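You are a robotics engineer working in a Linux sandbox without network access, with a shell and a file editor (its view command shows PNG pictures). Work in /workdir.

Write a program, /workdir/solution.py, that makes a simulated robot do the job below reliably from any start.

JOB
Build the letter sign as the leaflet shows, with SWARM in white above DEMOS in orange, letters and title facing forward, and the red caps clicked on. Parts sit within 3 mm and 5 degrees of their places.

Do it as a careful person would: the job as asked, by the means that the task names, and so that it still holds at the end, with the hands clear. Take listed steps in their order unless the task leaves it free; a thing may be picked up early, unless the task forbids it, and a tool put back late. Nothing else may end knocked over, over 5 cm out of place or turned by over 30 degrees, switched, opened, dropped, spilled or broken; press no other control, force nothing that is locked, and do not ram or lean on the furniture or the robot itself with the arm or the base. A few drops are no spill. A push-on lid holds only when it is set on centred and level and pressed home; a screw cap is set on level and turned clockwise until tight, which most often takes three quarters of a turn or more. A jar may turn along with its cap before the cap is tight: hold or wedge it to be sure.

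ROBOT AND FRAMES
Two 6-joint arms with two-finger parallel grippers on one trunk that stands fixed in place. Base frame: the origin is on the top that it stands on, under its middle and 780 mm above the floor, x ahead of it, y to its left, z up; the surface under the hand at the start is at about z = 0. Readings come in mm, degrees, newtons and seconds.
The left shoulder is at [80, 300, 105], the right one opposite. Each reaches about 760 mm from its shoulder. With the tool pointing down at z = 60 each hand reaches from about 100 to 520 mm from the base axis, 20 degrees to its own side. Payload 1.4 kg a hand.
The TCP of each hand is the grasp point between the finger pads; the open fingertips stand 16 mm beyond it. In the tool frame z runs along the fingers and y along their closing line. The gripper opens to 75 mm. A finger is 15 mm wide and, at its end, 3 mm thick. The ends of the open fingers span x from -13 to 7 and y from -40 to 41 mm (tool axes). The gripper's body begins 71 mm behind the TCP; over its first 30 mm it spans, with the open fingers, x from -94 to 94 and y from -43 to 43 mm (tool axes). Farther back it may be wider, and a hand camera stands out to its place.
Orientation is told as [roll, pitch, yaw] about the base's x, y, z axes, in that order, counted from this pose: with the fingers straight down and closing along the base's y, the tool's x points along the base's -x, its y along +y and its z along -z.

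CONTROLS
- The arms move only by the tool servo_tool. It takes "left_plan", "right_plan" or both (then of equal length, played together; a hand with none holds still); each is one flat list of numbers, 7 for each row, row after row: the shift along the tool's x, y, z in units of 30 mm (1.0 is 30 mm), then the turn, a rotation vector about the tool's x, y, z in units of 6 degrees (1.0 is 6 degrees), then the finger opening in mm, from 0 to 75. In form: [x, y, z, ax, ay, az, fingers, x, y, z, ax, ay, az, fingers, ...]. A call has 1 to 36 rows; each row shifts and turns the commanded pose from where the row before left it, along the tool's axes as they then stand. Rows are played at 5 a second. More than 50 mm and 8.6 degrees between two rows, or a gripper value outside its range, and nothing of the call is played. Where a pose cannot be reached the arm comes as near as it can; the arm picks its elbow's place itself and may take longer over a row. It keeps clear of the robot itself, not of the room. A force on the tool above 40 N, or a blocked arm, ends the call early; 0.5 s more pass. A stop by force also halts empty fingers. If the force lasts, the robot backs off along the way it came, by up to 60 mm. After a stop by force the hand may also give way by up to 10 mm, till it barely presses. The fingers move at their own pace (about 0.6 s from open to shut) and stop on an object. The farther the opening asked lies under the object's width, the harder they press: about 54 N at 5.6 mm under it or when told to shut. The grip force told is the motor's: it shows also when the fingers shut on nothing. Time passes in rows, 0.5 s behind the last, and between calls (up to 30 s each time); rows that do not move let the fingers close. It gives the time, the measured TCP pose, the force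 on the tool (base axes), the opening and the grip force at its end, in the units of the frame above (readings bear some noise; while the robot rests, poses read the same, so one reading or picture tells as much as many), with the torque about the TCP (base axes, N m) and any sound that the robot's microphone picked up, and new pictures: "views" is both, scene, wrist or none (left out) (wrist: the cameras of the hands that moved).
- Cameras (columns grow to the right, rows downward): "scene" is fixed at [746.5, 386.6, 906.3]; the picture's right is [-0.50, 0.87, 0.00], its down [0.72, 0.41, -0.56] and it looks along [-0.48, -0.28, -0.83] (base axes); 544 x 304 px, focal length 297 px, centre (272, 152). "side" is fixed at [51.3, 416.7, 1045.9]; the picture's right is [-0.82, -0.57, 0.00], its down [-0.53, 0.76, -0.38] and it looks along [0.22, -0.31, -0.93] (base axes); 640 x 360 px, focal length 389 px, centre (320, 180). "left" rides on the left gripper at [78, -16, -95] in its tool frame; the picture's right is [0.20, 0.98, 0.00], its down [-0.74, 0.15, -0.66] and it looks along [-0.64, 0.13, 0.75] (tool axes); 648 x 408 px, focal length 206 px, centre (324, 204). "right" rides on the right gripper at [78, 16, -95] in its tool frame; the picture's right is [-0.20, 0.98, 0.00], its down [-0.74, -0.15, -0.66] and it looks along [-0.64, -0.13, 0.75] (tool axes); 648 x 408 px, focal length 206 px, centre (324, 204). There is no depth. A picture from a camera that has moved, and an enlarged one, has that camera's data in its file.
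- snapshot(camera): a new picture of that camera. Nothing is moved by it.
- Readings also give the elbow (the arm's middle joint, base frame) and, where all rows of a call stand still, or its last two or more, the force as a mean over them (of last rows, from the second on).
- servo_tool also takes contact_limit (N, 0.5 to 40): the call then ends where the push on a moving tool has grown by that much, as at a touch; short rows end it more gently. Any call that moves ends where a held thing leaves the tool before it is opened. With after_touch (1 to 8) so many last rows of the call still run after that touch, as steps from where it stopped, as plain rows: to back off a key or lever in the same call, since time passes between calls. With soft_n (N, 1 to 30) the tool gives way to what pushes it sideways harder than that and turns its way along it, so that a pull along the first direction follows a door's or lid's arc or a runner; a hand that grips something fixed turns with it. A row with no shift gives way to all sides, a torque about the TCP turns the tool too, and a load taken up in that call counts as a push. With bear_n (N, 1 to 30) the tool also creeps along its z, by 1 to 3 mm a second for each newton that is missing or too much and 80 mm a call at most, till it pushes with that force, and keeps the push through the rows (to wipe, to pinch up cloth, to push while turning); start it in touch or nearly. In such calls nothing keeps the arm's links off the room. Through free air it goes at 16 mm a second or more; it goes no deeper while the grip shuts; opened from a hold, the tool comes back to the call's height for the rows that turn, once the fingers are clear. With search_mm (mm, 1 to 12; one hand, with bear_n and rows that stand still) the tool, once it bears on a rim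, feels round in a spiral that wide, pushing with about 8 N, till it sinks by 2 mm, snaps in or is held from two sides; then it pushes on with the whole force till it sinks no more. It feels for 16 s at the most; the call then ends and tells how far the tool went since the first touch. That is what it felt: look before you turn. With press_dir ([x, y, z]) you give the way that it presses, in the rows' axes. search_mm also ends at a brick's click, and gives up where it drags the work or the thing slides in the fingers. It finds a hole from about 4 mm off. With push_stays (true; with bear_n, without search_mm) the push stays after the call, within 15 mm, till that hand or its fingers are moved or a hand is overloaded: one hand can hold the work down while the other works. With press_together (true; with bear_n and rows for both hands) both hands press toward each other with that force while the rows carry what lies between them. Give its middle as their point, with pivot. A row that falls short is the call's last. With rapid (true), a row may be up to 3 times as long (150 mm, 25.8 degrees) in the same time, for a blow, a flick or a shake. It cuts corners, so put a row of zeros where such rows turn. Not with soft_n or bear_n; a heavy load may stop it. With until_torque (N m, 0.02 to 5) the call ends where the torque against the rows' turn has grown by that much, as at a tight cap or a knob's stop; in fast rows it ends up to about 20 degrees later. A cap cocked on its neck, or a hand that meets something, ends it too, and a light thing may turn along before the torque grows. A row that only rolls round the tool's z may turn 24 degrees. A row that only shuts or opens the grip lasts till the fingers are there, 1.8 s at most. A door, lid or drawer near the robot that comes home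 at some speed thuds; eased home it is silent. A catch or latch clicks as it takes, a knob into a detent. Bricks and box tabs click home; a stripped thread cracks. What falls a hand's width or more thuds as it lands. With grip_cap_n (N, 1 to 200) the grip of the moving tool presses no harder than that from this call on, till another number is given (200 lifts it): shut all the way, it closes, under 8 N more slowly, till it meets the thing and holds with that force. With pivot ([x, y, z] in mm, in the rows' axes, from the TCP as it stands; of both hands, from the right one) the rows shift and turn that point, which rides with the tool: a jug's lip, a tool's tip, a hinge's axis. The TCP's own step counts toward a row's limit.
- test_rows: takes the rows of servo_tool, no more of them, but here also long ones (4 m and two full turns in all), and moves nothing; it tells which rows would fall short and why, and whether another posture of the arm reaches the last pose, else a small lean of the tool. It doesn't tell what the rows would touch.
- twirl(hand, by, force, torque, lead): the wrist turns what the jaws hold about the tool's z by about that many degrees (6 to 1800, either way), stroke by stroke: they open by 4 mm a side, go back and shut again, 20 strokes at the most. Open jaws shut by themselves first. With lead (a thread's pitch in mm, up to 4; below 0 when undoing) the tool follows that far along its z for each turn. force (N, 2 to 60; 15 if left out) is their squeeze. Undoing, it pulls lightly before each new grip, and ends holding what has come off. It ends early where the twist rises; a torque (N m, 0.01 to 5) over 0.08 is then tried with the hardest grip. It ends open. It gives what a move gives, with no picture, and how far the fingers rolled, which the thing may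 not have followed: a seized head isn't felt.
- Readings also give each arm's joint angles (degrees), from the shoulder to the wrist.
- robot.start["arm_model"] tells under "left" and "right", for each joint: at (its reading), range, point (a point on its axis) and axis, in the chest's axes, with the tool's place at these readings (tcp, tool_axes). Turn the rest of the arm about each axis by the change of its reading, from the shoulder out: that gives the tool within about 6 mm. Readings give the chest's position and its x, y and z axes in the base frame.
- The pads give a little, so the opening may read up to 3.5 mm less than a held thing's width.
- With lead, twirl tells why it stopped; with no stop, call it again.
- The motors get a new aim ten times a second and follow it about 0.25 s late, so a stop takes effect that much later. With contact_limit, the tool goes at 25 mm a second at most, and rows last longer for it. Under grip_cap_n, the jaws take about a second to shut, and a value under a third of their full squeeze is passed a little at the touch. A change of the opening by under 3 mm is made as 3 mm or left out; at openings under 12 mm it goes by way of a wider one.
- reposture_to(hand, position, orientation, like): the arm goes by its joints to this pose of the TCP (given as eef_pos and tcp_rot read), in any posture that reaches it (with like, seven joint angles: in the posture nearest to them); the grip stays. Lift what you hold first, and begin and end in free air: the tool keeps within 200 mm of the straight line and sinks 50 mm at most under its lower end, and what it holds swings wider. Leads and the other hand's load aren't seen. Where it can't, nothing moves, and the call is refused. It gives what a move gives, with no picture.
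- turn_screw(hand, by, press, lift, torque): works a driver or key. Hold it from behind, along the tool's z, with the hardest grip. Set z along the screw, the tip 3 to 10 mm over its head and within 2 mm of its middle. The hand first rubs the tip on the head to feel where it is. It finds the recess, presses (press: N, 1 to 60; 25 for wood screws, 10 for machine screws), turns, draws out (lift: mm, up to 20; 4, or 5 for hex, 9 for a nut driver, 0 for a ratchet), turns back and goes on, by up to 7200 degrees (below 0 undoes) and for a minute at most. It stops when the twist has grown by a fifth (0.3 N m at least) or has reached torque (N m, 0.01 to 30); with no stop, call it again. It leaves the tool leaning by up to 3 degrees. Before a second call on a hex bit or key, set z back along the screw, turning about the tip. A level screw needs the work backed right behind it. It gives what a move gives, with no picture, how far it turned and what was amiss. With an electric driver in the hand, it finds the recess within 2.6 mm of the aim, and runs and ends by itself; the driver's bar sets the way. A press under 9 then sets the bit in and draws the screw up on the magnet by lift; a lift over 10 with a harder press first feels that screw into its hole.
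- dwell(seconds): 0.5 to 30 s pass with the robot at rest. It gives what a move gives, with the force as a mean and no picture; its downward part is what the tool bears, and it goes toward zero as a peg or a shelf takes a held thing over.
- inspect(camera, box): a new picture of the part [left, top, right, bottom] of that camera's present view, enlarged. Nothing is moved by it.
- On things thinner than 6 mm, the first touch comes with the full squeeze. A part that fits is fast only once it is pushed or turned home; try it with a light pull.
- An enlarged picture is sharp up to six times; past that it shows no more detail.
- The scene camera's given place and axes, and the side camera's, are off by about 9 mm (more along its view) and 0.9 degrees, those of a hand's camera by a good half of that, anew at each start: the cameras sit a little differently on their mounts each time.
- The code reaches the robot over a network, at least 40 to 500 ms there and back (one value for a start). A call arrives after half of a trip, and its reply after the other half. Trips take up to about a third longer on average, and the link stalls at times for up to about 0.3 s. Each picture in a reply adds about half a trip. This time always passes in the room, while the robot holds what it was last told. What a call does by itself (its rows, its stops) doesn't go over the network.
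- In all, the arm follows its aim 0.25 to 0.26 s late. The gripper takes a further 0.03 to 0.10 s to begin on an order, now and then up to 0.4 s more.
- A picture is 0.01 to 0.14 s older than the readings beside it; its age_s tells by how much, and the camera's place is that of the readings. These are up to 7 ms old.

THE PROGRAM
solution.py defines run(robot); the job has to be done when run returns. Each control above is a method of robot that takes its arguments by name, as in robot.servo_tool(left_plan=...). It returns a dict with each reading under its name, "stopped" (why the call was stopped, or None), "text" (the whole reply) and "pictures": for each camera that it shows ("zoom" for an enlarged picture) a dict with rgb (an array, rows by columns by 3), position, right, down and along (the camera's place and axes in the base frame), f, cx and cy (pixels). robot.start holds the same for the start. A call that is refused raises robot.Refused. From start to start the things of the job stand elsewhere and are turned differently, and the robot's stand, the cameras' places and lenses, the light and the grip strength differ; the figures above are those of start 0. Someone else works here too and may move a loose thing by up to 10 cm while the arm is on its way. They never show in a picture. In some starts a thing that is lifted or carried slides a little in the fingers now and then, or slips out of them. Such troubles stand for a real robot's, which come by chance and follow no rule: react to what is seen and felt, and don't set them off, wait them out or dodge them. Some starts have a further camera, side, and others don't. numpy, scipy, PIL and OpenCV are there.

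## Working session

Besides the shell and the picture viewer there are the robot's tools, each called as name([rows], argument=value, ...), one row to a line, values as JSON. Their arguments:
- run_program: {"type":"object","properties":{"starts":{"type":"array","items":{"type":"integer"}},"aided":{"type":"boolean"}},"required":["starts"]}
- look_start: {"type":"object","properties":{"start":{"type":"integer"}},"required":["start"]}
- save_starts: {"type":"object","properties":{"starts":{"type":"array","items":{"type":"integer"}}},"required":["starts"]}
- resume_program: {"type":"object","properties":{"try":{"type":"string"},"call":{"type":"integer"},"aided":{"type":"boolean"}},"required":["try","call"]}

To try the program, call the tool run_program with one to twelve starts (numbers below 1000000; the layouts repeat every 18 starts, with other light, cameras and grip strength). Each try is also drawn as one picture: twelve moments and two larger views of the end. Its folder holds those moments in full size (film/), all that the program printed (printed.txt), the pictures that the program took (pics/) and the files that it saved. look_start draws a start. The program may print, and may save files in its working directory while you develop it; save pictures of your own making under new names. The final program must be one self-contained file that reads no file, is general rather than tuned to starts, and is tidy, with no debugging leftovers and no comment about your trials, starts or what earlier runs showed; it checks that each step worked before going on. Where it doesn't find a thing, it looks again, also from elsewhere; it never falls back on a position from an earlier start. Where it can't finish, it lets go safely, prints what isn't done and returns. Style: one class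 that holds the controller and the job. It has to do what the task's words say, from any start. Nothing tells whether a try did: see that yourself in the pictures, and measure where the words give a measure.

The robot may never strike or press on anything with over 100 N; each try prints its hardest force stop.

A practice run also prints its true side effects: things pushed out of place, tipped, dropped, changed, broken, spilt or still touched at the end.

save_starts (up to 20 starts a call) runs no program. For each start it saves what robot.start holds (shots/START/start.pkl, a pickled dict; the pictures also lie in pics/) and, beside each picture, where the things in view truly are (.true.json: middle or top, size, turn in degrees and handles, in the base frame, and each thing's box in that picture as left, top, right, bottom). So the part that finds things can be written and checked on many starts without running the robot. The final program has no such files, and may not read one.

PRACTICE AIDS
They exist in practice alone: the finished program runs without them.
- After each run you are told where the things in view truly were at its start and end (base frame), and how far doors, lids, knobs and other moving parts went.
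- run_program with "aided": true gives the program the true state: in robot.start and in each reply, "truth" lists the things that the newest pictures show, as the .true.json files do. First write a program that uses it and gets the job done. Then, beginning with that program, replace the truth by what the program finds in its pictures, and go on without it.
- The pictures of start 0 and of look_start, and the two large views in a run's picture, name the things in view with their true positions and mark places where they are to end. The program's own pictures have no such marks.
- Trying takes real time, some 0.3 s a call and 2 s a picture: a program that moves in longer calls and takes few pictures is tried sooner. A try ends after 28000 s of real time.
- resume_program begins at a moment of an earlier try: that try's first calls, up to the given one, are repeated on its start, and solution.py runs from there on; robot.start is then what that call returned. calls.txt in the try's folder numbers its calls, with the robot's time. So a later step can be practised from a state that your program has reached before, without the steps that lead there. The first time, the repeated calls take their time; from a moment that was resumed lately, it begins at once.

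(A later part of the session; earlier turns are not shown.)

run_program(starts=[47,32,36,48,31,26,27,23,24], aided=true)

```text
start 47: the program ran to its end; ended at 578 s after 243 calls; force stops 0; side effects: none; picture: runs/027_start47/film.png
truly, at the start (base frame, mm): sign base middle [231.0, 32.0, 28.0], turned -90.0 degrees; title block middle [142.0, -260.0, 7.0], turned 91.0 degrees; letter rail middle [344.0, 32.0, 14.0], turned -90.0 degrees; letter rail middle [413.0, 32.0, 14.0], turned -90.0 degrees; square riser middle [407.0, -218.0, 55.0], turned -90.0 degrees; square riser middle [407.0, -293.0, 55.0], turned -90.0 degrees; sign letter s middle [280.0, -241.0, 32.0], turned -135.0 degrees; sign letter w middle [267.0, 362.0, 32.0], turned -90.0 degrees; sign letter a middle [332.0, -218.0, 32.0], turned -90.0 degrees; sign letter r middle [188.0, 292.0, 32.0], turned -1.0 degrees; sign letter m middle [332.0, 362.0, 32.0], turned -90.0 degrees; sign letter d middle [384.0, 299.0, 32.0], turned -117.0 degrees; sign letter e middle [199.0, -226.0, 32.0], turned -88.0 degrees; sign letter m middle [202.0, 362.0, 32.0], turned -90.0 degrees; sign letter o middle [342.0, -299.0, 32.0], turned -124.0 degrees; sign letter s middle [283.0, 271.0, 32.0], turned -147.0 degrees
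truly, at the end (base frame, mm): sign base middle [231.0, 32.0, 28.0], turned -90.0 degrees; title block middle [131.0, -318.0, 7.0], turned 93.0 degrees; letter rail middle [344.0, 32.0, 14.0], turned -90.0 degrees; letter rail middle [413.0, 32.0, 14.0], turned -90.0 degrees; square riser middle [407.0, -218.0, 55.0], turned -90.0 degrees; square riser middle [407.0, -293.0, 55.0], turned -90.0 degrees; sign letter s middle [107.0, -135.0, 26.0], turned -165.0 degrees; sign letter w middle [267.0, 362.0, 32.0], turned -90.0 degrees; sign letter a middle [332.0, -218.0, 32.0], turned -90.0 degrees; sign letter r middle [188.0, 292.0, 32.0], turned -1.0 degrees; sign letter m middle [332.0, 362.0, 32.0], turned -90.0 degrees; sign letter d middle [384.0, 299.0, 32.0], turned -117.0 degrees; sign letter e middle [108.0, 78.0, 26.0], turned -60.0 degrees; sign letter m middle [202.0, 362.0, 32.0], turned -90.0 degrees; sign letter o middle [342.0, -299.0, 32.0], turned -124.0 degrees; sign letter s middle [283.0, 271.0, 32.0], turned -147.0 degrees
no grasp on the title leads to its seat
no grasp on the title leads to its seat
the title is not where it was
no grasp on the title leads to its seat
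no grasp on the title leads to its seat
no grasp on the title leads to its seat
Not done: title, left riser, right riser, upper rail, lower rail, lowe

start 32: the program ran to its end; ended at 1004 s after 777 calls; force stops 0; side effects: none; picture: runs/027_start32/film.png
truly, at the start (base frame, mm): sign base middle [281.0, 82.0, 28.0], turned -90.0 degrees; title block middle [422.0, -143.0, 20.0], turned 89.0 degrees; letter rail middle [394.0, 82.0, 14.0], turned -90.0 degrees; letter rail middle [463.0, 82.0, 14.0], turned -90.0 degrees; square riser middle [457.0, -168.0, 55.0], turned -90.0 degrees; square riser middle [457.0, -243.0, 55.0], turned -90.0 degrees; sign letter s middle [355.0, -139.0, 32.0], turned 69.0 degrees; sign letter w middle [317.0, 412.0, 32.0], turned -90.0 degrees; sign letter a middle [369.0, -205.0, 32.0], turned 150.0 degrees; sign letter r middle [254.0, 347.0, 32.0], turned -165.0 degrees; sign letter m middle [376.0, 389.0, 32.0], turned 75.0 degrees; sign letter d middle [317.0, 327.0, 32.0], turned -90.0 degrees; sign letter e middle [247.0, -125.0, 32.0], turned 5.0 degrees; sign letter m middle [252.0, 412.0, 32.0], turned -90.0 degrees; sign letter o middle [249.0, -185.0, 32.0], turned 25.0 degrees; sign letter s middle [374.0, 317.0, 32.0], turned 155.0 degrees
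truly, at the end (base frame, mm): sign base middle [281.0, 82.0, 28.0], turned -90.0 degrees; title block middle [231.0, 82.0, 26.0], turned -90.0 degrees; letter rail middle [319.0, 82.0, 90.0], turned -90.0 degrees; letter rail middle [263.0, 82.0, 30.0], turned -90.0 degrees; square riser middle [319.0, 243.0, 61.0], turned 0.0 degrees; square riser middle [319.0, -79.0, 61.0], turned 90.0 degrees; sign letter s middle [319.0, 198.0, 116.0], turned -90.0 degrees; sign letter w middle [319.0, 139.0, 116.0], turned -90.0 degrees; sign letter a middle [319.0, 81.0, 116.0], turned -90.0 degrees; sign letter r middle [318.0, 24.0, 116.0], turned -90.0 degrees; sign letter m middle [319.0, -34.0, 116.0], turned -90.0 degrees; sign letter d middle [262.0, 198.0, 56.0], turned -90.0 degrees; sign letter e middle [262.0, 140.0, 56.0], turned -90.0 degrees; sign letter m middle [263.0, 82.0, 56.0], turned 90.0 degrees; sign letter o middle [263.0, 23.0, 56.0], turned 90.0 degrees; sign letter s middle [263.0, -34.0, 56.0], turned -90.0 degrees
The sign is built.

start 36: the program ran to its end; ended at 1084 s after 858 calls; force stops 0; side effects: none; picture: runs/027_start36/film.png
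truly, at the start (base frame, mm): sign base middle [281.0, 132.0, 28.0], turned -90.0 degrees; title block middle [247.0, -113.0, 20.0], turned -90.0 degrees; letter rail middle [394.0, 132.0, 14.0], turned -90.0 degrees; letter rail middle [463.0, 132.0, 14.0], turned -90.0 degrees; square riser middle [457.0, -118.0, 55.0], turned -90.0 degrees; square riser middle [457.0, -193.0, 55.0], turned -90.0 degrees; sign letter s middle [168.0, -85.0, 12.0], turned -111.0 degrees; sign letter w middle [317.0, 462.0, 32.0], turned -90.0 degrees; sign letter a middle [407.0, -166.0, 32.0], turned -72.0 degrees; sign letter r middle [230.0, 396.0, 32.0], turned -128.0 degrees; sign letter m middle [382.0, 462.0, 32.0], turned -90.0 degrees; sign letter d middle [297.0, 370.0, 32.0], turned -94.0 degrees; sign letter e middle [214.0, -208.0, 32.0], turned -26.0 degrees; sign letter m middle [251.0, 472.0, 32.0], turned 56.0 degrees; sign letter o middle [322.0, -154.0, 32.0], turned -113.0 degrees; sign letter s middle [408.0, 364.0, 32.0], turned -4.0 degrees
truly, at the end (base frame, mm): sign base middle [281.0, 132.0, 28.0], turned -90.0 degrees; title block middle [231.0, 132.0, 26.0], turned -90.0 degrees; letter rail middle [319.0, 132.0, 90.0], turned -90.0 degrees; letter rail middle [262.0, 131.0, 30.0], turned -90.0 degrees; square riser middle [319.0, -29.0, 61.0], turned 0.0 degrees; square riser middle [319.0, 293.0, 61.0], turned 90.0 degrees; sign letter s middle [320.0, 248.0, 116.0], turned -90.0 degrees; sign letter w middle [320.0, 190.0, 116.0], turned -90.0 degrees; sign letter a middle [319.0, 132.0, 116.0], turned -90.0 degrees; sign letter r middle [318.0, 74.0, 116.0], turned -90.0 degrees; sign letter m middle [318.0, 16.0, 116.0], turned 90.0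 degrees; sign letter d middle [262.0, 247.0, 56.0], turned -90.0 degrees; sign letter e middle [262.0, 190.0, 56.0], turned -90.0 degrees; sign letter m middle [262.0, 131.0, 56.0], turned -90.0 degrees; sign letter o middle [263.0, 73.0, 56.0], turned -90.0 degrees; sign letter s middle [262.0, 16.0, 56.0], turned -90.0 degrees
the white S is not where it was
The sign is built.

start 48: the program ran to its end; ended at 1103 s after 781 calls; force stops 0; side effects: none; picture: runs/027_start48/film.png
truly, at the start (base frame, mm): sign base middle [281.0, -18.0, 28.0], turned -90.0 degrees; title block middle [229.0, -256.0, 20.0], turned -123.0 degrees; letter rail middle [394.0, -18.0, 14.0], turned -90.0 degrees; letter rail middle [457.0, -26.0, 14.0], turned 87.0 degrees; square riser middle [457.0, -268.0, 55.0], turned -90.0 degrees; square riser middle [457.0, -343.0, 55.0], turned -90.0 degrees; sign letter s middle [375.0, -335.0, 32.0], turned 89.0 degrees; sign letter w middle [317.0, 312.0, 32.0], turned -90.0 degrees; sign letter a middle [419.0, -289.0, 32.0], turned 90.0 degrees; sign letter r middle [167.0, 302.0, 12.0], turned -91.0 degrees; sign letter m middle [387.0, 238.0, 32.0], turned -8.0 degrees; sign letter d middle [317.0, 227.0, 32.0], turned -90.0 degrees; sign letter e middle [322.0, -244.0, 32.0], turned -18.0 degrees; sign letter m middle [252.0, 312.0, 32.0], turned -90.0 degrees; sign letter o middle [222.0, -345.0, 32.0], turned -156.0 degrees; sign letter s middle [277.0, 210.0, 32.0], turned -88.0 degrees
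truly, at the end (base frame, mm): sign base middle [281.0, -18.0, 28.0], turned -90.0 degrees; title block middle [231.0, -18.0, 26.0], turned -90.0 degrees; letter rail middle [319.0, -18.0, 90.0], turned -90.0 degrees; letter rail middle [263.0, -18.0, 30.0], turned 90.0 degrees; square riser middle [319.0, -179.0, 61.0], turned 0.0 degrees; square riser middle [319.0, 143.0, 61.0], turned 0.0 degrees; sign letter s middle [320.0, 99.0, 116.0], turned -90.0 degrees; sign letter w middle [319.0, 40.0, 116.0], turned -90.0 degrees; sign letter a middle [319.0, -18.0, 116.0], turned 90.0 degrees; sign letter r middle [319.0, -76.0, 116.0], turned -90.0 degrees; sign letter m middle [319.0, -134.0, 116.0], turned -90.0 degrees; sign letter d middle [263.0, 99.0, 56.0], turned -90.0 degrees; sign letter e middle [263.0, 41.0, 56.0], turned -91.0 degrees; sign letter m middle [264.0, -18.0, 56.0], turned 90.0 degrees; sign letter o middle [263.0, -76.0, 56.0], turned -91.0 degrees; sign letter s middle [263.0, -133.0, 56.0], turned -90.0 degrees
the fingers met something beside the white R
The sign is built.

start 31: the program ran to its end; ended at 1247 s after 884 calls; force stops 2, the hardest at 44 N; side effects: none; picture: runs/027_start31/film.png
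truly, at the start (base frame, mm): sign base middle [281.0, -18.0, 28.0], turned -90.0 degrees; title block middle [314.0, -245.0, 20.0], turned -130.0 degrees; letter rail middle [394.0, -18.0, 14.0], turned -90.0 degrees; letter rail middle [463.0, -18.0, 14.0], turned -90.0 degrees; square riser middle [457.0, -268.0, 55.0], turned -90.0 degrees; square riser middle [457.0, -343.0, 55.0], turned -90.0 degrees; sign letter s middle [316.0, -317.0, 32.0], turned 93.0 degrees; sign letter w middle [464.0, 202.0, 32.0], turned 74.0 degrees; sign letter a middle [382.0, -268.0, 32.0], turned -90.0 degrees; sign letter r middle [215.0, 222.0, 32.0], turned 114.0 degrees; sign letter m middle [382.0, 312.0, 32.0], turned -90.0 degrees; sign letter d middle [317.0, 227.0, 32.0], turned -90.0 degrees; sign letter e middle [377.0, -350.0, 32.0], turned 122.0 degrees; sign letter m middle [292.0, 306.0, 32.0], turned -93.0 degrees; sign letter o middle [168.0, -266.0, 12.0], turned 98.0 degrees; sign letter s middle [380.0, 245.0, 32.0], turned 6.0 degrees
truly, at the end (base frame, mm): sign base middle [281.0, -18.0, 28.0], turned -90.0 degrees; title block middle [231.0, -18.0, 26.0], turned -90.0 degrees; letter rail middle [319.0, -17.0, 90.0], turned -90.0 degrees; letter rail middle [263.0, -17.0, 30.0], turned -90.0 degrees; square riser middle [319.0, 143.0, 61.0], turned -90.0 degrees; square riser middle [319.0, -179.0, 61.0], turned -90.0 degrees; sign letter s middle [319.0, 99.0, 116.0], turned -90.0 degrees; sign letter w middle [319.0, 41.0, 116.0], turned 90.0 degrees; sign letter a middle [319.0, -17.0, 116.0], turned -90.0 degrees; sign letter r middle [319.0, -75.0, 116.0], turned -90.0 degrees; sign letter m middle [319.0, -133.0, 116.0], turned -90.0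 degrees; sign letter d middle [263.0, 98.0, 56.0], turned -90.0 degrees; sign letter e middle [263.0, 40.0, 56.0], turned -91.0 degrees; sign letter m middle [263.0, -18.0, 56.0], turned -90.0 degrees; sign letter o middle [263.0, -75.0, 56.0], turned -90.0 degrees; sign letter s middle [262.0, -133.0, 56.0], turned -90.0 degrees
the orange D has slid in the fingers
stopped in row 14 (right hand): the force on the tool passed its limit
stopped in row 15 (right hand): the force on the tool passed its limit
the orange O has slid in the fingers
The sign is built.

start 26: the program ran to its end; ended at 965 s after 739 calls; force stops 0; side effects: none; picture: runs/027_start26/film.png
truly, at the start (base frame, mm): sign base middle [275.0, -12.0, 28.0], turned -90.0 degrees; title block middle [386.0, -345.0, 20.0], turned -118.0 degrees; letter rail middle [388.0, -13.0, 14.0], turned -90.0 degrees; letter rail middle [457.0, -13.0, 14.0], turned -90.0 degrees; square riser middle [448.0, -263.0, 55.0], turned -90.0 degrees; square riser middle [448.0, -338.0, 55.0], turned -90.0 degrees; sign letter s middle [307.0, -225.0, 32.0], turned -4.0 degrees; sign letter w middle [286.0, 301.0, 32.0], turned 10.0 degrees; sign letter a middle [456.0, -220.0, 32.0], turned 172.0 degrees; sign letter r middle [248.0, 233.0, 32.0], turned -90.0 degrees; sign letter m middle [393.0, 304.0, 32.0], turned 138.0 degrees; sign letter d middle [313.0, 233.0, 32.0], turned -90.0 degrees; sign letter e middle [260.0, -338.0, 32.0], turned 111.0 degrees; sign letter m middle [227.0, 316.0, 32.0], turned 108.0 degrees; sign letter o middle [289.0, -282.0, 32.0], turned 174.0 degrees; sign letter s middle [378.0, 232.0, 32.0], turned -90.0 degrees
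truly, at the end (base frame, mm): sign base middle [275.0, -12.0, 28.0], turned -91.0 degrees; title block middle [224.0, -12.0, 26.0], turned -91.0 degrees; letter rail middle [312.0, -12.0, 90.0], turned -91.0 degrees; letter rail middle [256.0, -11.0, 30.0], turned -91.0 degrees; square riser middle [311.0, -173.0, 61.0], turned -90.0 degrees; square riser middle [314.0, 149.0, 61.0], turned 179.0 degrees; sign letter s middle [313.0, 104.0, 116.0], turned -90.0 degrees; sign letter w middle [313.0, 46.0, 116.0], turned -90.0 degrees; sign letter a middle [312.0, -12.0, 116.0], turned -91.0 degrees; sign letter r middle [312.0, -70.0, 116.0], turned -91.0 degrees; sign letter m middle [312.0, -128.0, 116.0], turned 89.0 degrees; sign letter d middle [257.0, 105.0, 56.0], turned -91.0 degrees; sign letter e middle [257.0, 47.0, 56.0], turned -91.0 degrees; sign letter m middle [256.0, -11.0, 56.0], turned 90.0 degrees; sign letter o middle [256.0, -69.0, 56.0], turned -91.0 degrees; sign letter s middle [255.0, -127.0, 56.0], turned -91.0 degrees
the white S is not where it was
The sign is built.

start 27: the program ran to its end; ended at 937 s after 705 calls; force stops 0; side effects: none; picture: runs/027_start27/film.png
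truly, at the start (base frame, mm): sign base middle [208.0, 73.0, 26.0], turned 98.0 degrees; title block middle [385.0, -256.0, 20.0], turned -8.0 degrees; letter rail middle [394.0, 82.0, 14.0], turned -90.0 degrees; letter rail middle [463.0, 82.0, 14.0], turned -90.0 degrees; square riser middle [457.0, -168.0, 55.0], turned -90.0 degrees; square riser middle [457.0, -243.0, 55.0], turned -90.0 degrees; sign letter s middle [262.0, -247.0, 32.0], turned 64.0 degrees; sign letter w middle [254.0, 298.0, 32.0], turned -155.0 degrees; sign letter a middle [333.0, 34.0, 32.0], turned -121.0 degrees; sign letter r middle [251.0, 353.0, 32.0], turned 14.0 degrees; sign letter m middle [402.0, 412.0, 32.0], turned -61.0 degrees; sign letter d middle [317.0, 327.0, 32.0], turned -90.0 degrees; sign letter e middle [214.0, -215.0, 32.0], turned 88.0 degrees; sign letter m middle [344.0, 145.0, 32.0], turned 78.0 degrees; sign letter o middle [359.0, -151.0, 32.0], turned -42.0 degrees; sign letter s middle [382.0, 327.0, 32.0], turned -90.0 degrees
truly, at the end (base frame, mm): sign base middle [207.0, 73.0, 26.0], turned 98.0 degrees; title block middle [256.0, 80.0, 27.0], turned 98.0 degrees; letter rail middle [224.0, 75.0, 29.0], turned -82.0 degrees; letter rail middle [165.0, 67.0, 86.0], turned -82.0 degrees; square riser middle [144.0, 226.0, 56.0], turned -82.0 degrees; square riser middle [191.0, -92.0, 58.0], turned 8.0 degrees; sign letter s middle [180.0, -48.0, 112.0], turned 98.0 degrees; sign letter w middle [172.0, 10.0, 112.0], turned 98.0 degrees; sign letter a middle [163.0, 67.0, 112.0], turned 98.0 degrees; sign letter r middle [155.0, 124.0, 111.0], turned 98.0 degrees; sign letter m middle [147.0, 182.0, 111.0], turned -81.0 degrees; sign letter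 d middle [239.0, -40.0, 56.0], turned 98.0 degrees; sign letter e middle [231.0, 18.0, 55.0], turned 98.0 degrees; sign letter m middle [222.0, 75.0, 55.0], turned 98.0 degrees; sign letter o middle [214.0, 133.0, 55.0], turned 99.0 degrees; sign letter s middle [205.0, 190.0, 54.0], turned 98.0 degrees
The sign is built.

start 23: the program ran to its end; ended at 1888 s after 1213 calls; force stops 0; side effects: none; picture: runs/027_start23/film.png
truly, at the start (base frame, mm): sign base middle [221.0, 152.0, 28.0], turned -97.0 degrees; title block middle [190.0, -133.0, 20.0], turned -27.0 degrees; letter rail middle [339.0, 131.0, 14.0], turned -90.0 degrees; letter rail middle [408.0, 131.0, 14.0], turned -90.0 degrees; square riser middle [401.0, -119.0, 55.0], turned -90.0 degrees; square riser middle [400.0, -194.0, 55.0], turned -90.0 degrees; sign letter s middle [335.0, -176.0, 32.0], turned -99.0 degrees; sign letter w middle [265.0, 462.0, 32.0], turned -90.0 degrees; sign letter a middle [321.0, -89.0, 32.0], turned -23.0 degrees; sign letter r middle [199.0, 377.0, 32.0], turned -90.0 degrees; sign letter m middle [330.0, 462.0, 32.0], turned -90.0 degrees; sign letter d middle [146.0, 413.0, 30.0], turned -123.0 degrees; sign letter e middle [196.0, -76.0, 32.0], turned 9.0 degrees; sign letter m middle [278.0, 391.0, 32.0], turned -98.0 degrees; sign letter o middle [260.0, -198.0, 32.0], turned -90.0 degrees; sign letter s middle [352.0, 348.0, 32.0], turned -29.0 degrees
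truly, at the end (base frame, mm): sign base middle [221.0, 152.0, 28.0], turned -97.0 degrees; title block middle [172.0, 158.0, 26.0], turned -97.0 degrees; letter rail middle [330.0, 173.0, 14.0], turned 91.0 degrees; letter rail middle [259.0, 147.0, 90.0], turned -97.0 degrees; square riser middle [239.0, -12.0, 61.0], turned 173.0 degrees; sign letter s middle [335.0, -176.0, 32.0], turned -99.0 degrees; sign letter w middle [265.0, 462.0, 32.0], turned -90.0 degrees; sign letter a middle [321.0, -90.0, 32.0], turned -23.0 degrees; sign letter r middle [199.0, 377.0, 32.0], turned -90.0 degrees; sign letter m middle [330.0, 461.0, 32.0], turned -90.0 degrees; sign letter d middle [145.0, 413.0, 29.0], turned -122.0 degrees; sign letter e middle [196.0, -76.0, 32.0], turned 9.0 degrees; sign letter m middle [278.0, 391.0, 32.0], turned -98.0 degrees; sign letter o middle [260.0, -198.0, 32.0], turned -90.0 degrees; sign letter s middle [360.0, 352.0, 32.0], turned -39.0 degrees; locking cap middle [411.0, 349.0, 16.0], turned -90.0 degrees
the upper rail does not go in
the upper rail does not go in
the upper rail does not go in
the upper rail does not go in
the upper rail does not go in
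the upper rail does not go in
Not done: lower rail, lower left cap, upper left cap, lower right cap,

start 24: the program ran to its end; ended at 1161 s after 762 calls; force stops 0; side effects: none; picture: runs/027_start24/film.png
truly, at the start (base frame, mm): sign base middle [226.0, 9.0, 27.0], turned 95.0 degrees; title block middle [217.0, -259.0, 20.0], turned -16.0 degrees; letter rail middle [394.0, -18.0, 14.0], turned -90.0 degrees; letter rail middle [463.0, -18.0, 14.0], turned -90.0 degrees; square riser middle [457.0, -268.0, 55.0], turned -90.0 degrees; square riser middle [457.0, -343.0, 55.0], turned -90.0 degrees; sign letter s middle [312.0, -263.0, 32.0], turned -90.0 degrees; sign letter w middle [334.0, 306.0, 32.0], turned 75.0 degrees; sign letter a middle [371.0, -307.0, 32.0], turned -169.0 degrees; sign letter r middle [236.0, 252.0, 32.0], turned -28.0 degrees; sign letter m middle [382.0, 312.0, 32.0], turned -90.0 degrees; sign letter d middle [298.0, 231.0, 32.0], turned -86.0 degrees; sign letter e middle [203.0, -334.0, 30.0], turned -44.0 degrees; sign letter m middle [228.0, 315.0, 32.0], turned 77.0 degrees; sign letter o middle [284.0, -349.0, 32.0], turned -159.0 degrees; sign letter s middle [367.0, 211.0, 32.0], turned -34.0 degrees
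truly, at the end (base frame, mm): sign base middle [225.0, 9.0, 27.0], turned 95.0 degrees; title block middle [275.0, 13.0, 27.0], turned 95.0 degrees; letter rail middle [184.0, 5.0, 87.0], turned -85.0 degrees; letter rail middle [243.0, 10.0, 30.0], turned -85.0 degrees; square riser middle [200.0, -155.0, 58.0], turned 95.0 degrees; square riser middle [172.0, 166.0, 57.0], turned 5.0 degrees; sign letter s middle [192.0, -110.0, 113.0], turned 95.0 degrees; sign letter w middle [187.0, -53.0, 113.0], turned 95.0 degrees; sign letter a middle [182.0, 5.0, 112.0], turned -85.0 degrees; sign letter r middle [177.0, 64.0, 112.0], turned 95.0 degrees; sign letter m middle [172.0, 120.0, 112.0], turned -85.0 degrees; sign letter d middle [252.0, -105.0, 56.0], turned 96.0 degrees; sign letter e middle [247.0, -47.0, 56.0], turned 95.0 degrees; sign letter m middle [241.0, 11.0, 55.0], turned -85.0 degrees; sign letter o middle [236.0, 68.0, 55.0], turned -85.0 degrees; sign letter s middle [231.0, 126.0, 55.0], turned 95.0 degrees
The sign is built.
```

```bash
cd /workdir; awk '/SEAT 1 /{f=1} f' runs/027_start47/log.txt | cut -c1-200 | head -120
```

```text
[116 158s] SEAT 1 title cpu 35
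[116 158s] PRINT Trying again: no grasp on the title leads to its seat
[117 180s]  travel right [-11 -27  37 -37   7 -70] [ 310 -277  140] err [-0.1 -0.  -0.3  0.3 -0.2  0.1]
[120 184s]  travel right [ 20 -31  39 -18 -18 -58] [ 211 -258  116] err [-0.3 -0.4 -0.4  0.   0.1  0.5]
[122 184s] IDENT title@[ 146 -257    7] yaw92 tilt90 -> title@[ 146 -257    7] yaw92 tilt90 [80, 82] title 114/0.57 title 35/0.64 title 34/0.64
[122 184s] PRINT Trying again: no grasp on the title leads to its seat
[123 202s]  travel right [ 20 -31  39 -18 -18 -58] [ 210 -259  114] err [-0.1  0.3 -0.1  0.1 -0.2  0.1]
[126 205s]  travel right [-11 -27  37 -37   7 -70] [ 309 -277  136] err [-0.1  0.3  0.2  0.  -0.   0.3]
[128 205s] IDENT title@[ 146 -257    7] yaw92 tilt90 -> title@[ 146 -257    7] yaw92 tilt90 [84, 86] title 110/0.56 title 36/0.65 title 10/0.47
[128 205s] GRASP title oE@[ 202 -222   33] yaw-88 tilt0 right cost 5.0 w21.8 lean 0 at [ 0.  0. 44.]
[129 241s]  travel right [ 41 -20  39 -19   0  48] [ 202 -224   90] err [-0.5  0.  -0.   0.4  0.1  0.5]
[130 241s]  see#87 f206 oE 0.59 d [-1.3  0.2  0.1  0.   0.1 -0.2] tool [ 1.   0.2  0.1  0.1  0.1 -0.1] rail71 rail68 board90 base60 oO61 wA54 wS49 riser69 riser71 title38
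[131 241s]  see#88 f554 oE 0.68 d [-0.   0.1 -0.1  0.1  0.  -0.1] tool [ 0.1  0.  -0.1 -0.   0.  -0. ] rail90 base73 wA62 wS61 title44
[131 241s]  miss 2.96
[132 243s]  glide [ 0.5  2.9 -5.2] err [1.6 0.5 2.2] [-0.3 -0.   0. ] q [-0.4  0.5 -0.8  0.5  0.2  0.4] F [-0.7, -0.5, 0.9] lead [-0.  -0.2  0.5]
[133 243s]  see#89 f541 oE 0.70 d [-0.3 -0.3 -0.2 -0.1  0.   0. ] tool [ 0.2 -0.2 -0.2  0.   0.   0. ] rail89 base72 wA60 wS52 title39
[133 243s]  miss 1.77
[134 246s]  glide [ -1.8  -0.4 -37.4] err [-1.3 -1.4  0.1] [-0.4  0.1 -0. ] q [-0.2 -0.1  0.1  0.4  0.2  0.3] F [0.9, -1.5, 0.7] lead [0.2 0.1 0.5]
[136 248s]  fingers 0 -> 21.3 51.0
[137 249s]  glide [ 0.  0. 12.] err [-0.5 -0.2 -0.2] [-0. -0.  0.] q [ 0.  -0.1  0.1  0.   0.  -0. ] F [-0.9, -0.1, -0.8] lead [0.2 0.2 0.5]
[137 249s] PLACE stage [110.  80.   0.] tilt 0 lean 0
[138 256s]  travel right [ 87  33 -14 -20   0  30] [109  81  57] err [ 0.2  0.4 -0.8  0.5  0.1 -0.2]
[139 256s]  see#90 f206 oE -1.00 d [ 0. -0. -0.  0. -0.  0.] tool [ 0.9 -0.1 -0.2 -0.2  0.3  0.1] rail84 board59 base74 oD54 oS55 cap79 cap88 wR74 wW70
[140 256s]  see#91 f457 oE 0.76 d [-0.4  0.1  0.1  0.1  0.2  0. ] tool [ 0.   0.1 -0.1 -0.   0.  -0. ] board50 base80 wR85
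[141 258s]  glide [ 1.4 -1.4 -9.2] err [-0.5  1.7  2.7] [ 0.1 -0.2 -0. ] q [ 0.1  0.1 -0.8  0.5  0.1 -0. ] F [0.1, 1.1, -0.1] lead [ 0.5 -0.3 -0. ]
[142 260s]  glide [ 0.5 -1.7 -8.7] err [-0.5  1.4  2.9] [ 0.1 -0.3 -0.1] q [ 0.1 -0.1 -0.6  0.4  0.1  0. ] F [-0.7, 0.9, 5.6] lead [ 0.5 -0.3 -0. ]
[145 263s]  fingers 31.8 -> 31.2 0.1
[146 264s]  glide [-0.1  0.  35. ] err [-0.3  0.4 -1.5] [ 0.  -0.  -0.1] q [ 0.1  0.1  0.2 -0.3 -0.   0. ] F [-0.4, -0.3, -0.3] lead [ 0.6 -0.4  0.2]
[146 264s] GRASP title wS@[ 284 -237   33] yaw-135 tilt0 right cost 6.1 w21.8 lean 6 at [ 0. -0. 44.]
[147 298s]  travel right [ 18  -6  28 -27   3  24] [ 281 -241   90] err [-0.  -0.2  0.1 -0.2 -0.2  0. ]
[148 298s]  see#92 f206 wS 0.44 d [-0.4 -0.1  0.7  0.1  0.   0.2] tool [ 0.4 -0.2  0.7 -0.2  0.1 -0. ] rail65 rail64 board91 base69 oD26 oO55 oS49 oM68 cap43 wR49 wA46 wW51 wM53 riser72
[149 298s]  see#93 f545 wS 0.53 d [-0.1  0.  -0.1 -0.1  0.1  0. ] tool [ 0.1  0.1 -0.1  0.   0.   0. ] rail89 base73 oO58 wA69 riser86
[149 298s]  miss 1.06
[150 301s]  glide [  2.6   3.9 -39. ] err [ 0.9  0.6 -0.5] [0.2 0.1 0.2] q [ 0.2  0.2 -0.1 -0.2 -0.3 -0.3] F [0.1, 0.1, 0.4] lead [ 0.4 -0.3  0.4]
[152 303s]  fingers 0 -> 21.3 50.9
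[153 304s]  glide [ 0.  0. 12.] err [ 0.4  0.2 -1. ] [-0.   0.1  0. ] q [ 0.   0.3 -0.  -0.1 -0.  -0. ] F [-0.5, -0.2, -1.7] lead [ 0.3 -0.4  0.5]
[153 304s] PLACE stage [ 110. -130.    0.] tilt 0 lean 6
[154 311s]  travel right [ 67 -19  45 -31  -4 -55] [ 111 -130   55] err [-0.2  0.3 -0.1  0.1 -0.  -0.1]
[155 311s]  see#94 f206 wS -1.00 d [-0.  0. -0.  0. -0.  0.] tool [-0.3 -0.8  0.1 -0.1 -0.2  0. ] rail55 board77 base59 oE63 oD77 oO40 oS46 cap65 cap62 wW58 wM31 title21
[156 311s]  see#95 f445 wS 0.65 d [-0.4 -0.2 -0.2 -0.1  0.7 -0.3] tool [-0.  -0.1  0.1 -0.  -0.  -0. ] board52 base71 title14
[157 313s]  glide [-1.   0.9 -7.4] err [ 0.  -1.7  0.2] [ 0.1 -0.1  0.1] q [-0.1 -0.4  0.2  0.2 -0.1  0. ] F [0.5, 0.5, 0.3] lead [ 0.1 -0.1  0.6]
[158 314s]  glide [-0.   1.7 -6.2] err [ 0.  -0.4  3.1] [ 0.1 -0.   0.1] q [ 0.  -0.3 -0.6  0.9 -0.1 -0.1] F [0.7, -0.9, 5.4] lead [ 0.1 -0.1  0.6]
[161 317s]  fingers 31.8 -> 31.5 0.1
[162 319s]  glide [-3.5 -0.8 38.8] err [ 0.6  1.1 -0.3] [-0.2 -0.  -0.1] q [-0.1  0.2 -0.1 -0.3  0.1  0.2] F [0.5, 0.0, -0.6] lead [-0.  -0.3  0.7]
[162 319s] GRASP title title@[ 145 -256    7] yaw91 tilt90 right cost 37.2 w58.0 lean 36 at [ -0. -12.   2.]
[163 336s]  travel right [ 10  15  36 -16   5 -10] [ 174 -255   42] err [ 0.1 -0.1 -0.  -0.  -0.2 -0.3]
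[164 336s]  see#96 f206 title 0.37 d [-0.6 -0.1 -7.5  0.2  1.6 -0. ] tool [ 0.1  0.2  0.1  0.1 -0.1 -0.1] board96 base75 wS64
[165 336s]  see#97 f513 title 0.20 d [ 0.  -0.1 -0.   0.  -0.   0. ] tool [-0.2  0.1  0.  -0.  -0.  -0. ] board97
[165 336s]  miss 5.80
[166 338s]  glide [ 4.3 -1.  -4. ] err [ 0.9 -0.3  1.1] [0.2 0.3 0.1] q [-0.   0.3 -0.4  0.5 -0.1 -0. ] F [-1.1, 0.3, 0.6] lead [-0.2 -0.2  0.5]
[167 338s]  see#98 f504 title 0.23 d [-0.  -0.2  0.1  0.  -0.   0. ] tool [-0.3  0.1  0.  -0.  -0.  -0. ] board97
[167 338s] PRINT Trying again: the title is not where it was
[168 340s]  glide [7.1 0.  9.7] err [ 1.3 -1.   0.9] [ 0.1 -0.1 -0. ] q [-0.2  0.  -0.3  0.3 -0.2  0.2] F [-0.2, 0.9, -0.8] lead [-0.4 -0.1  0.4]
[169 342s]  travel right [ 13  11  19 -13  21 -12] [ 244 -185   91] err [ 0.4 -0.3  0.7  0.  -0.2 -0.5]
[172 345s]  travel right [ -8  -3  19 -13  -3  30] [ 267 -355  121] err [ 0.3  0.7 -0.4 -0.2 -0.  -0.5]
[174 345s] IDENT title@[ 152 -256    7] yaw90 tilt90 -> DROPPED [100, 102] title -10/0.35 title -11/0.35 title -211/0.24
[174 345s] SEARCH title [ 166.72 -255.71    7.01]
[175 349s]  travel right [-26 -33  16 -12  10  79] [ 243 -394  235] err [ 0.2  0.1 -0.6 -0.   0.1 -0.3]
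[177 351s]  travel right [ -9 -17  13 -20  15  81] [ 336 -339  206] err [-0.4 -0.1  0.3  0.2  0.3  0.2]
[179 356s]  travel right [ 42 -37  18 -13  -4 -59] [ 178 -158  236] err [-0.4 -0.2 -0.2 -0.2  0.4  0.7]
[181 359s]  travel right [  9 -20  18 -24   5 -77] [ 314 -196  204] err [-0.   0.2  0.1  0.1  0.1 -0. ]
[183 363s]  travel right [ 17 -27  41 -31 -15 -55] [ 251 -245   97] err [-0.2 -0.5 -0.1  0.2  0.1  0.4]
[186 365s]  travel right [ 36 -27  43 -35  -3 -60] [ 215 -151   97] err [-0.1 -0.3  0.   0.2  0.2  0.1]
[188 365s] IDENT title@[ 135 -315    7] yaw-87 tilt90 -> title@[ 134 -314    7] yaw93 tilt90 [108, 110] title 292/0.56 title 51/0.64 title 43/0.60
[188 365s] PRINT Trying again: no grasp on the title leads to its seat
[189 383s]  travel right [ 36 -27  43 -35  -3 -60] [ 214 -151   94] err [ 0.2  0.2  0.2  0.  -0.   0. ]
[192 387s]  travel right [ -7 -10  30 -17 -24 -82] [ 262 -346   97] err [ 0.2 -0.3  0.2  0.2 -0.  -0.1]
[194 387s] IDENT title@[ 135 -315    7] yaw93 tilt90 -> title@[ 134 -315    7] yaw93 tilt90 [112, 114] title 281/0.52 title 42/0.60 title 41/0.59
[194 387s] PRINT Trying again: no grasp on the title leads to its seat
[195 406s]  travel right [ -7 -10  30 -17 -24 -82] [ 264 -347   96] err [-0.   0.1 -0.   0.1 -0.1 -0. ]
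[198 410s]  travel right [ 36 -27  43 -35  -3 -60] [ 216 -151   97] err [-0.1 -0.3 -0.1  0.1  0.   0.1]
[200 410s] IDENT title@[ 134 -315    7] yaw93 tilt90 -> title@[ 133 -315    7] yaw93 tilt90 [116, 118] title 307/0.60 title 39/0.58 title 29/0.53
[200 410s] PRINT Trying again: no grasp on the title leads to its seat
[201 428s]  travel right [ 36 -27  43 -35  -3 -60] [ 215 -150   95] err [-0.   0.3  0.  -0.1  0.1  0.2]
[204 432s]  travel right [ -7 -10  30 -17 -24 -82] [ 264 -345   95] err [ 0.6  0.3  0.1 -0.  -0.1 -0.4]
[206 432s] IDENT title@[ 134 -315    7] yaw93 tilt90 -> title@[ 134 -315    7] yaw93 tilt90 [120, 122] title 280/0.52 title 41/0.59 title 32/0.55
[206 432s] PRINT Trying again: no grasp on the title leads to its seat
[207 450s]  travel right [ -7 -10  30 -17 -24 -82] [ 265 -347   97] err [-0.   0.2 -0.2 -0.  -0.   0.2]
[210 454s]  travel right [ 36 -27  43 -35  -3 -60] [ 215 -151   97] err [-0.2 -0.4  0.   0.1  0.1  0.2]
[212 454s] IDENT title@[ 134 -315    7] yaw93 tilt90 -> title@[ 133 -314    7] yaw93 tilt90 [124, 126] title 289/0.55 title 34/0.56 title 34/0.56
[212 454s] PRINT Trying again: no grasp on the title leads to its seat
[213 472s]  travel right [ 36 -27  43 -35  -3 -60] [ 215 -152   95] err [-0.4  0.1  0.2  0.   0.2  0.3]
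[216 476s]  travel right [ -7 -10  30 -17 -24 -82] [ 264 -346   97] err [ 0.1  0.  -0.2  0.1 -0.   0.2]
[218 476s] IDENT title@[ 134 -315    7] yaw93 tilt90 -> title@[ 133 -314    8] yaw93 tilt87 [128, 130] title 288/0.55 title 39/0.58 title 39/0.58
[218 476s] PRINT Trying again: no grasp on the title leads to its seat
[219 492s]  travel right [ -7 -10  30 -17 -24 -82] [ 265 -347   98] err [-0.1  0.3 -0.5  0.1 -0.1 -0.1]
[222 496s]  travel right [ 36 -27  43 -35  -3 -60] [ 216 -151   96] err [-0.4  0.3 -0.2  0.1  0.2  0.3]
[224 496s] IDENT title@[ 134 -315    8] yaw92 tilt86 -> title@[ 134 -314    8] yaw93 tilt85 [132, 134] title 298/0.56 title 26/0.52 title 19/0.49
[224 496s] PRINT Trying again: no grasp on the title leads to its seat
[225 512s]  travel right [ 36 -27  43 -35  -3 -60] [ 215 -151   96] err [-0.2  0.1 -0.1  0.   0.2  0.1]
[228 516s]  travel right [ -7 -10  30 -17 -24 -82] [ 263 -344   94] err [ 0.5 -0.2  0.6 -0.4  0.  -0.3]
[230 516s] IDENT title@[ 134 -315    7] yaw93 tilt88 -> title@[ 134 -314    8] yaw93 tilt85 [136, 138] title 297/0.56 title 47/0.62 title 37/0.57
[230 516s] PRINT Trying again: no grasp on the title leads to its seat
[231 534s]  travel right [ -7 -10  30 -17 -24 -82] [ 265 -345   97] err [ 0.5  0.1 -0.2  0.1 -0.1 -0.5]
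[234 537s]  travel right [ 36 -27  43 -35  -3 -60] [ 215 -151   99] err [-0.  -0.3 -0.5  0.5 -0.1  0. ]
[236 537s] IDENT title@[ 134 -315    8] yaw92 tilt86 -> title@[ 134 -314    8] yaw93 tilt85 [140, 142] title 298/0.57 title 44/0.61 title 40/0.59
[236 537s] PRINT Trying again: no grasp on the title leads to its seat
[237 554s]  travel right [ 36 -27  43 -35  -3 -60] [ 215 -151   97] err [ 0.   0.3 -0.3  0.4 -0.1  0. ]
[240 558s]  travel right [ -7 -10  30 -17 -24 -82] [ 264 -346   97] err [ 0.2  0.2 -0.3  0.2 -0.  -0.2]
[242 558s] IDENT title@[ 134 -315    8] yaw92 tilt87 -> title@[ 134 -314    7] yaw93 tilt90 [144, 146] title 282/0.52 title 40/0.59 title 30/0.54
[242 558s] PRINT Trying again: no grasp on the title leads to its seat
[243 577s]  travel right [ -8 -22   5 -22   0   0] [ 312 -330  264] err [ 0.2 -0.2 -0.1  0.  -0.2 -0.3]
[243 577s] PRINT Not done: title, left riser, right riser, upper rail, lower rail, lower left cap, upper left cap, lower right cap, upper right cap, white S, white W, white A, white R, white M, orange
[243 577s] END cpu 331
```

```bash
cd /workdir; grep -n "PRINT\|SEAT\|GRASP\|PLACE\|SEARCH" runs/027_start23/log.txt | cut -c1-170 | head -90
```

```text
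60:[113 167s] SEAT 1 title cpu 41
61:[113 167s] SEARCH cap None
80:[146 222s] GRASP title title@[ 190 -125   21] yaw-27 tilt0 left cost 2.4 w14.0 lean 6 at [-1.  0. 30.]
95:[158 238s] PLACE title [172. 166.  12.] tilt 0 lean 6
113:[172 252s] SEAT 2 left riser cpu 45
114:[172 252s] GRASP left riser riser@[ 400 -187   55] yaw-0 tilt0 right cost 5.5 w24 lean 0 at [ 0.  0. 64.]
124:[181 269s] PLACE stage [ 215. -130.    6.] tilt 0 lean 0
132:[190 280s] GRASP left riser riser@[ 214 -131   55] yaw-45 tilt0 left cost 0.5 w24 lean 12 at [ 0.  2. 64.]
145:[201 296s] PLACE left riser [279. 315.  12.] tilt 0 lean 12
189:[233 325s] SEAT 3 right riser cpu 49
190:[233 325s] GRASP right riser riser@[ 401 -112   55] yaw-0 tilt0 right cost 0.0 w24 lean 0 at [ 0.  0. 64.]
201:[243 342s] PLACE right riser [239.  -4.  11.] tilt 0 lean 0
222:[259 357s] SEAT 4 upper rail cpu 51
223:[259 357s] GRASP upper rail rail@[340 139  14] yaw89 tilt0 left cost 1.8 w38.0 lean 6 at [-1.  0. 23.]
234:[269 373s] PLACE upper rail [260. 156.  82.] tilt 0 lean 6
296:[312 412s] PRINT Trying again: the upper rail does not go in
298:[313 413s] PLACE upper rail [259. 154.  79.] tilt 3 lean 8
365:[358 455s] PRINT Trying again: the upper rail does not go in
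366:[358 455s] PLACE upper rail [261. 153.  79.] tilt 3 lean 9
433:[403 497s] PRINT Trying again: the upper rail does not go in
435:[404 498s] PLACE upper rail [262. 154.  81.] tilt 4 lean 10
495:[446 531s] PRINT Trying again: the upper rail does not go in
496:[446 531s] PLACE upper rail [263. 153.  80.] tilt 4 lean 16
553:[481 564s] PRINT Trying again: the upper rail does not go in
554:[481 564s] PLACE upper rail [263. 153.  81.] tilt 4 lean 22
614:[518 598s] PRINT Trying again: the upper rail does not go in
615:[518 598s] PLACE stage [335. 177. 110.] tilt 35 lean 0
627:[534 614s] SEARCH rail [335.46 176.8  109.67]
662:[601 737s] PRINT Trying again: no rail is in sight
663:[601 737s] GRASP upper rail rail@[409 138  14] yaw90 tilt0 left cost 5.4 w38.0 lean 12 at [ 3. -0. 23.]
672:[609 754s] PLACE upper rail [260. 155.  82.] tilt 2 lean 12
702:[630 774s] SEAT 5 lower rail cpu 84
703:[630 774s] SEARCH rail None
728:[678 864s] PRINT Trying again: no rail is in sight
729:[678 864s] SEARCH rail None
754:[726 958s] PRINT Trying again: no rail is in sight
755:[726 958s] SEARCH rail None
780:[774 1044s] PRINT Trying again: no rail is in sight
781:[774 1044s] SEARCH rail None
806:[822 1133s] PRINT Trying again: no rail is in sight
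807:[822 1133s] SEARCH rail None
833:[871 1223s] PRINT Trying again: no rail is in sight
834:[871 1223s] SEARCH rail None
859:[919 1316s] PRINT Trying again: no rail is in sight
860:[919 1316s] SEARCH rail None
863:[923 1328s] PRINT Trying again: the arm fell short of its goal
864:[923 1328s] SEARCH rail None
889:[971 1420s] PRINT Trying again: no rail is in sight
890:[971 1420s] SEARCH rail None
915:[1019 1508s] PRINT Trying again: no rail is in sight
916:[1019 1508s] SEARCH rail None
942:[1068 1604s] PRINT Trying again: no rail is in sight
943:[1068 1604s] SEARCH rail None
968:[1116 1696s] PRINT Trying again: no rail is in sight
969:[1116 1696s] SEARCH rail None
994:[1164 1785s] PRINT Trying again: no rail is in sight
995:[1164 1785s] SEARCH rail None
1020:[1212 1880s] PRINT Trying again: no rail is in sight
1022:[1213 1888s] PRINT Not done: lower rail, lower left cap, upper left cap, lower right cap, upper right cap, white S, white W, white A, white R, white M, orange D, ora
```

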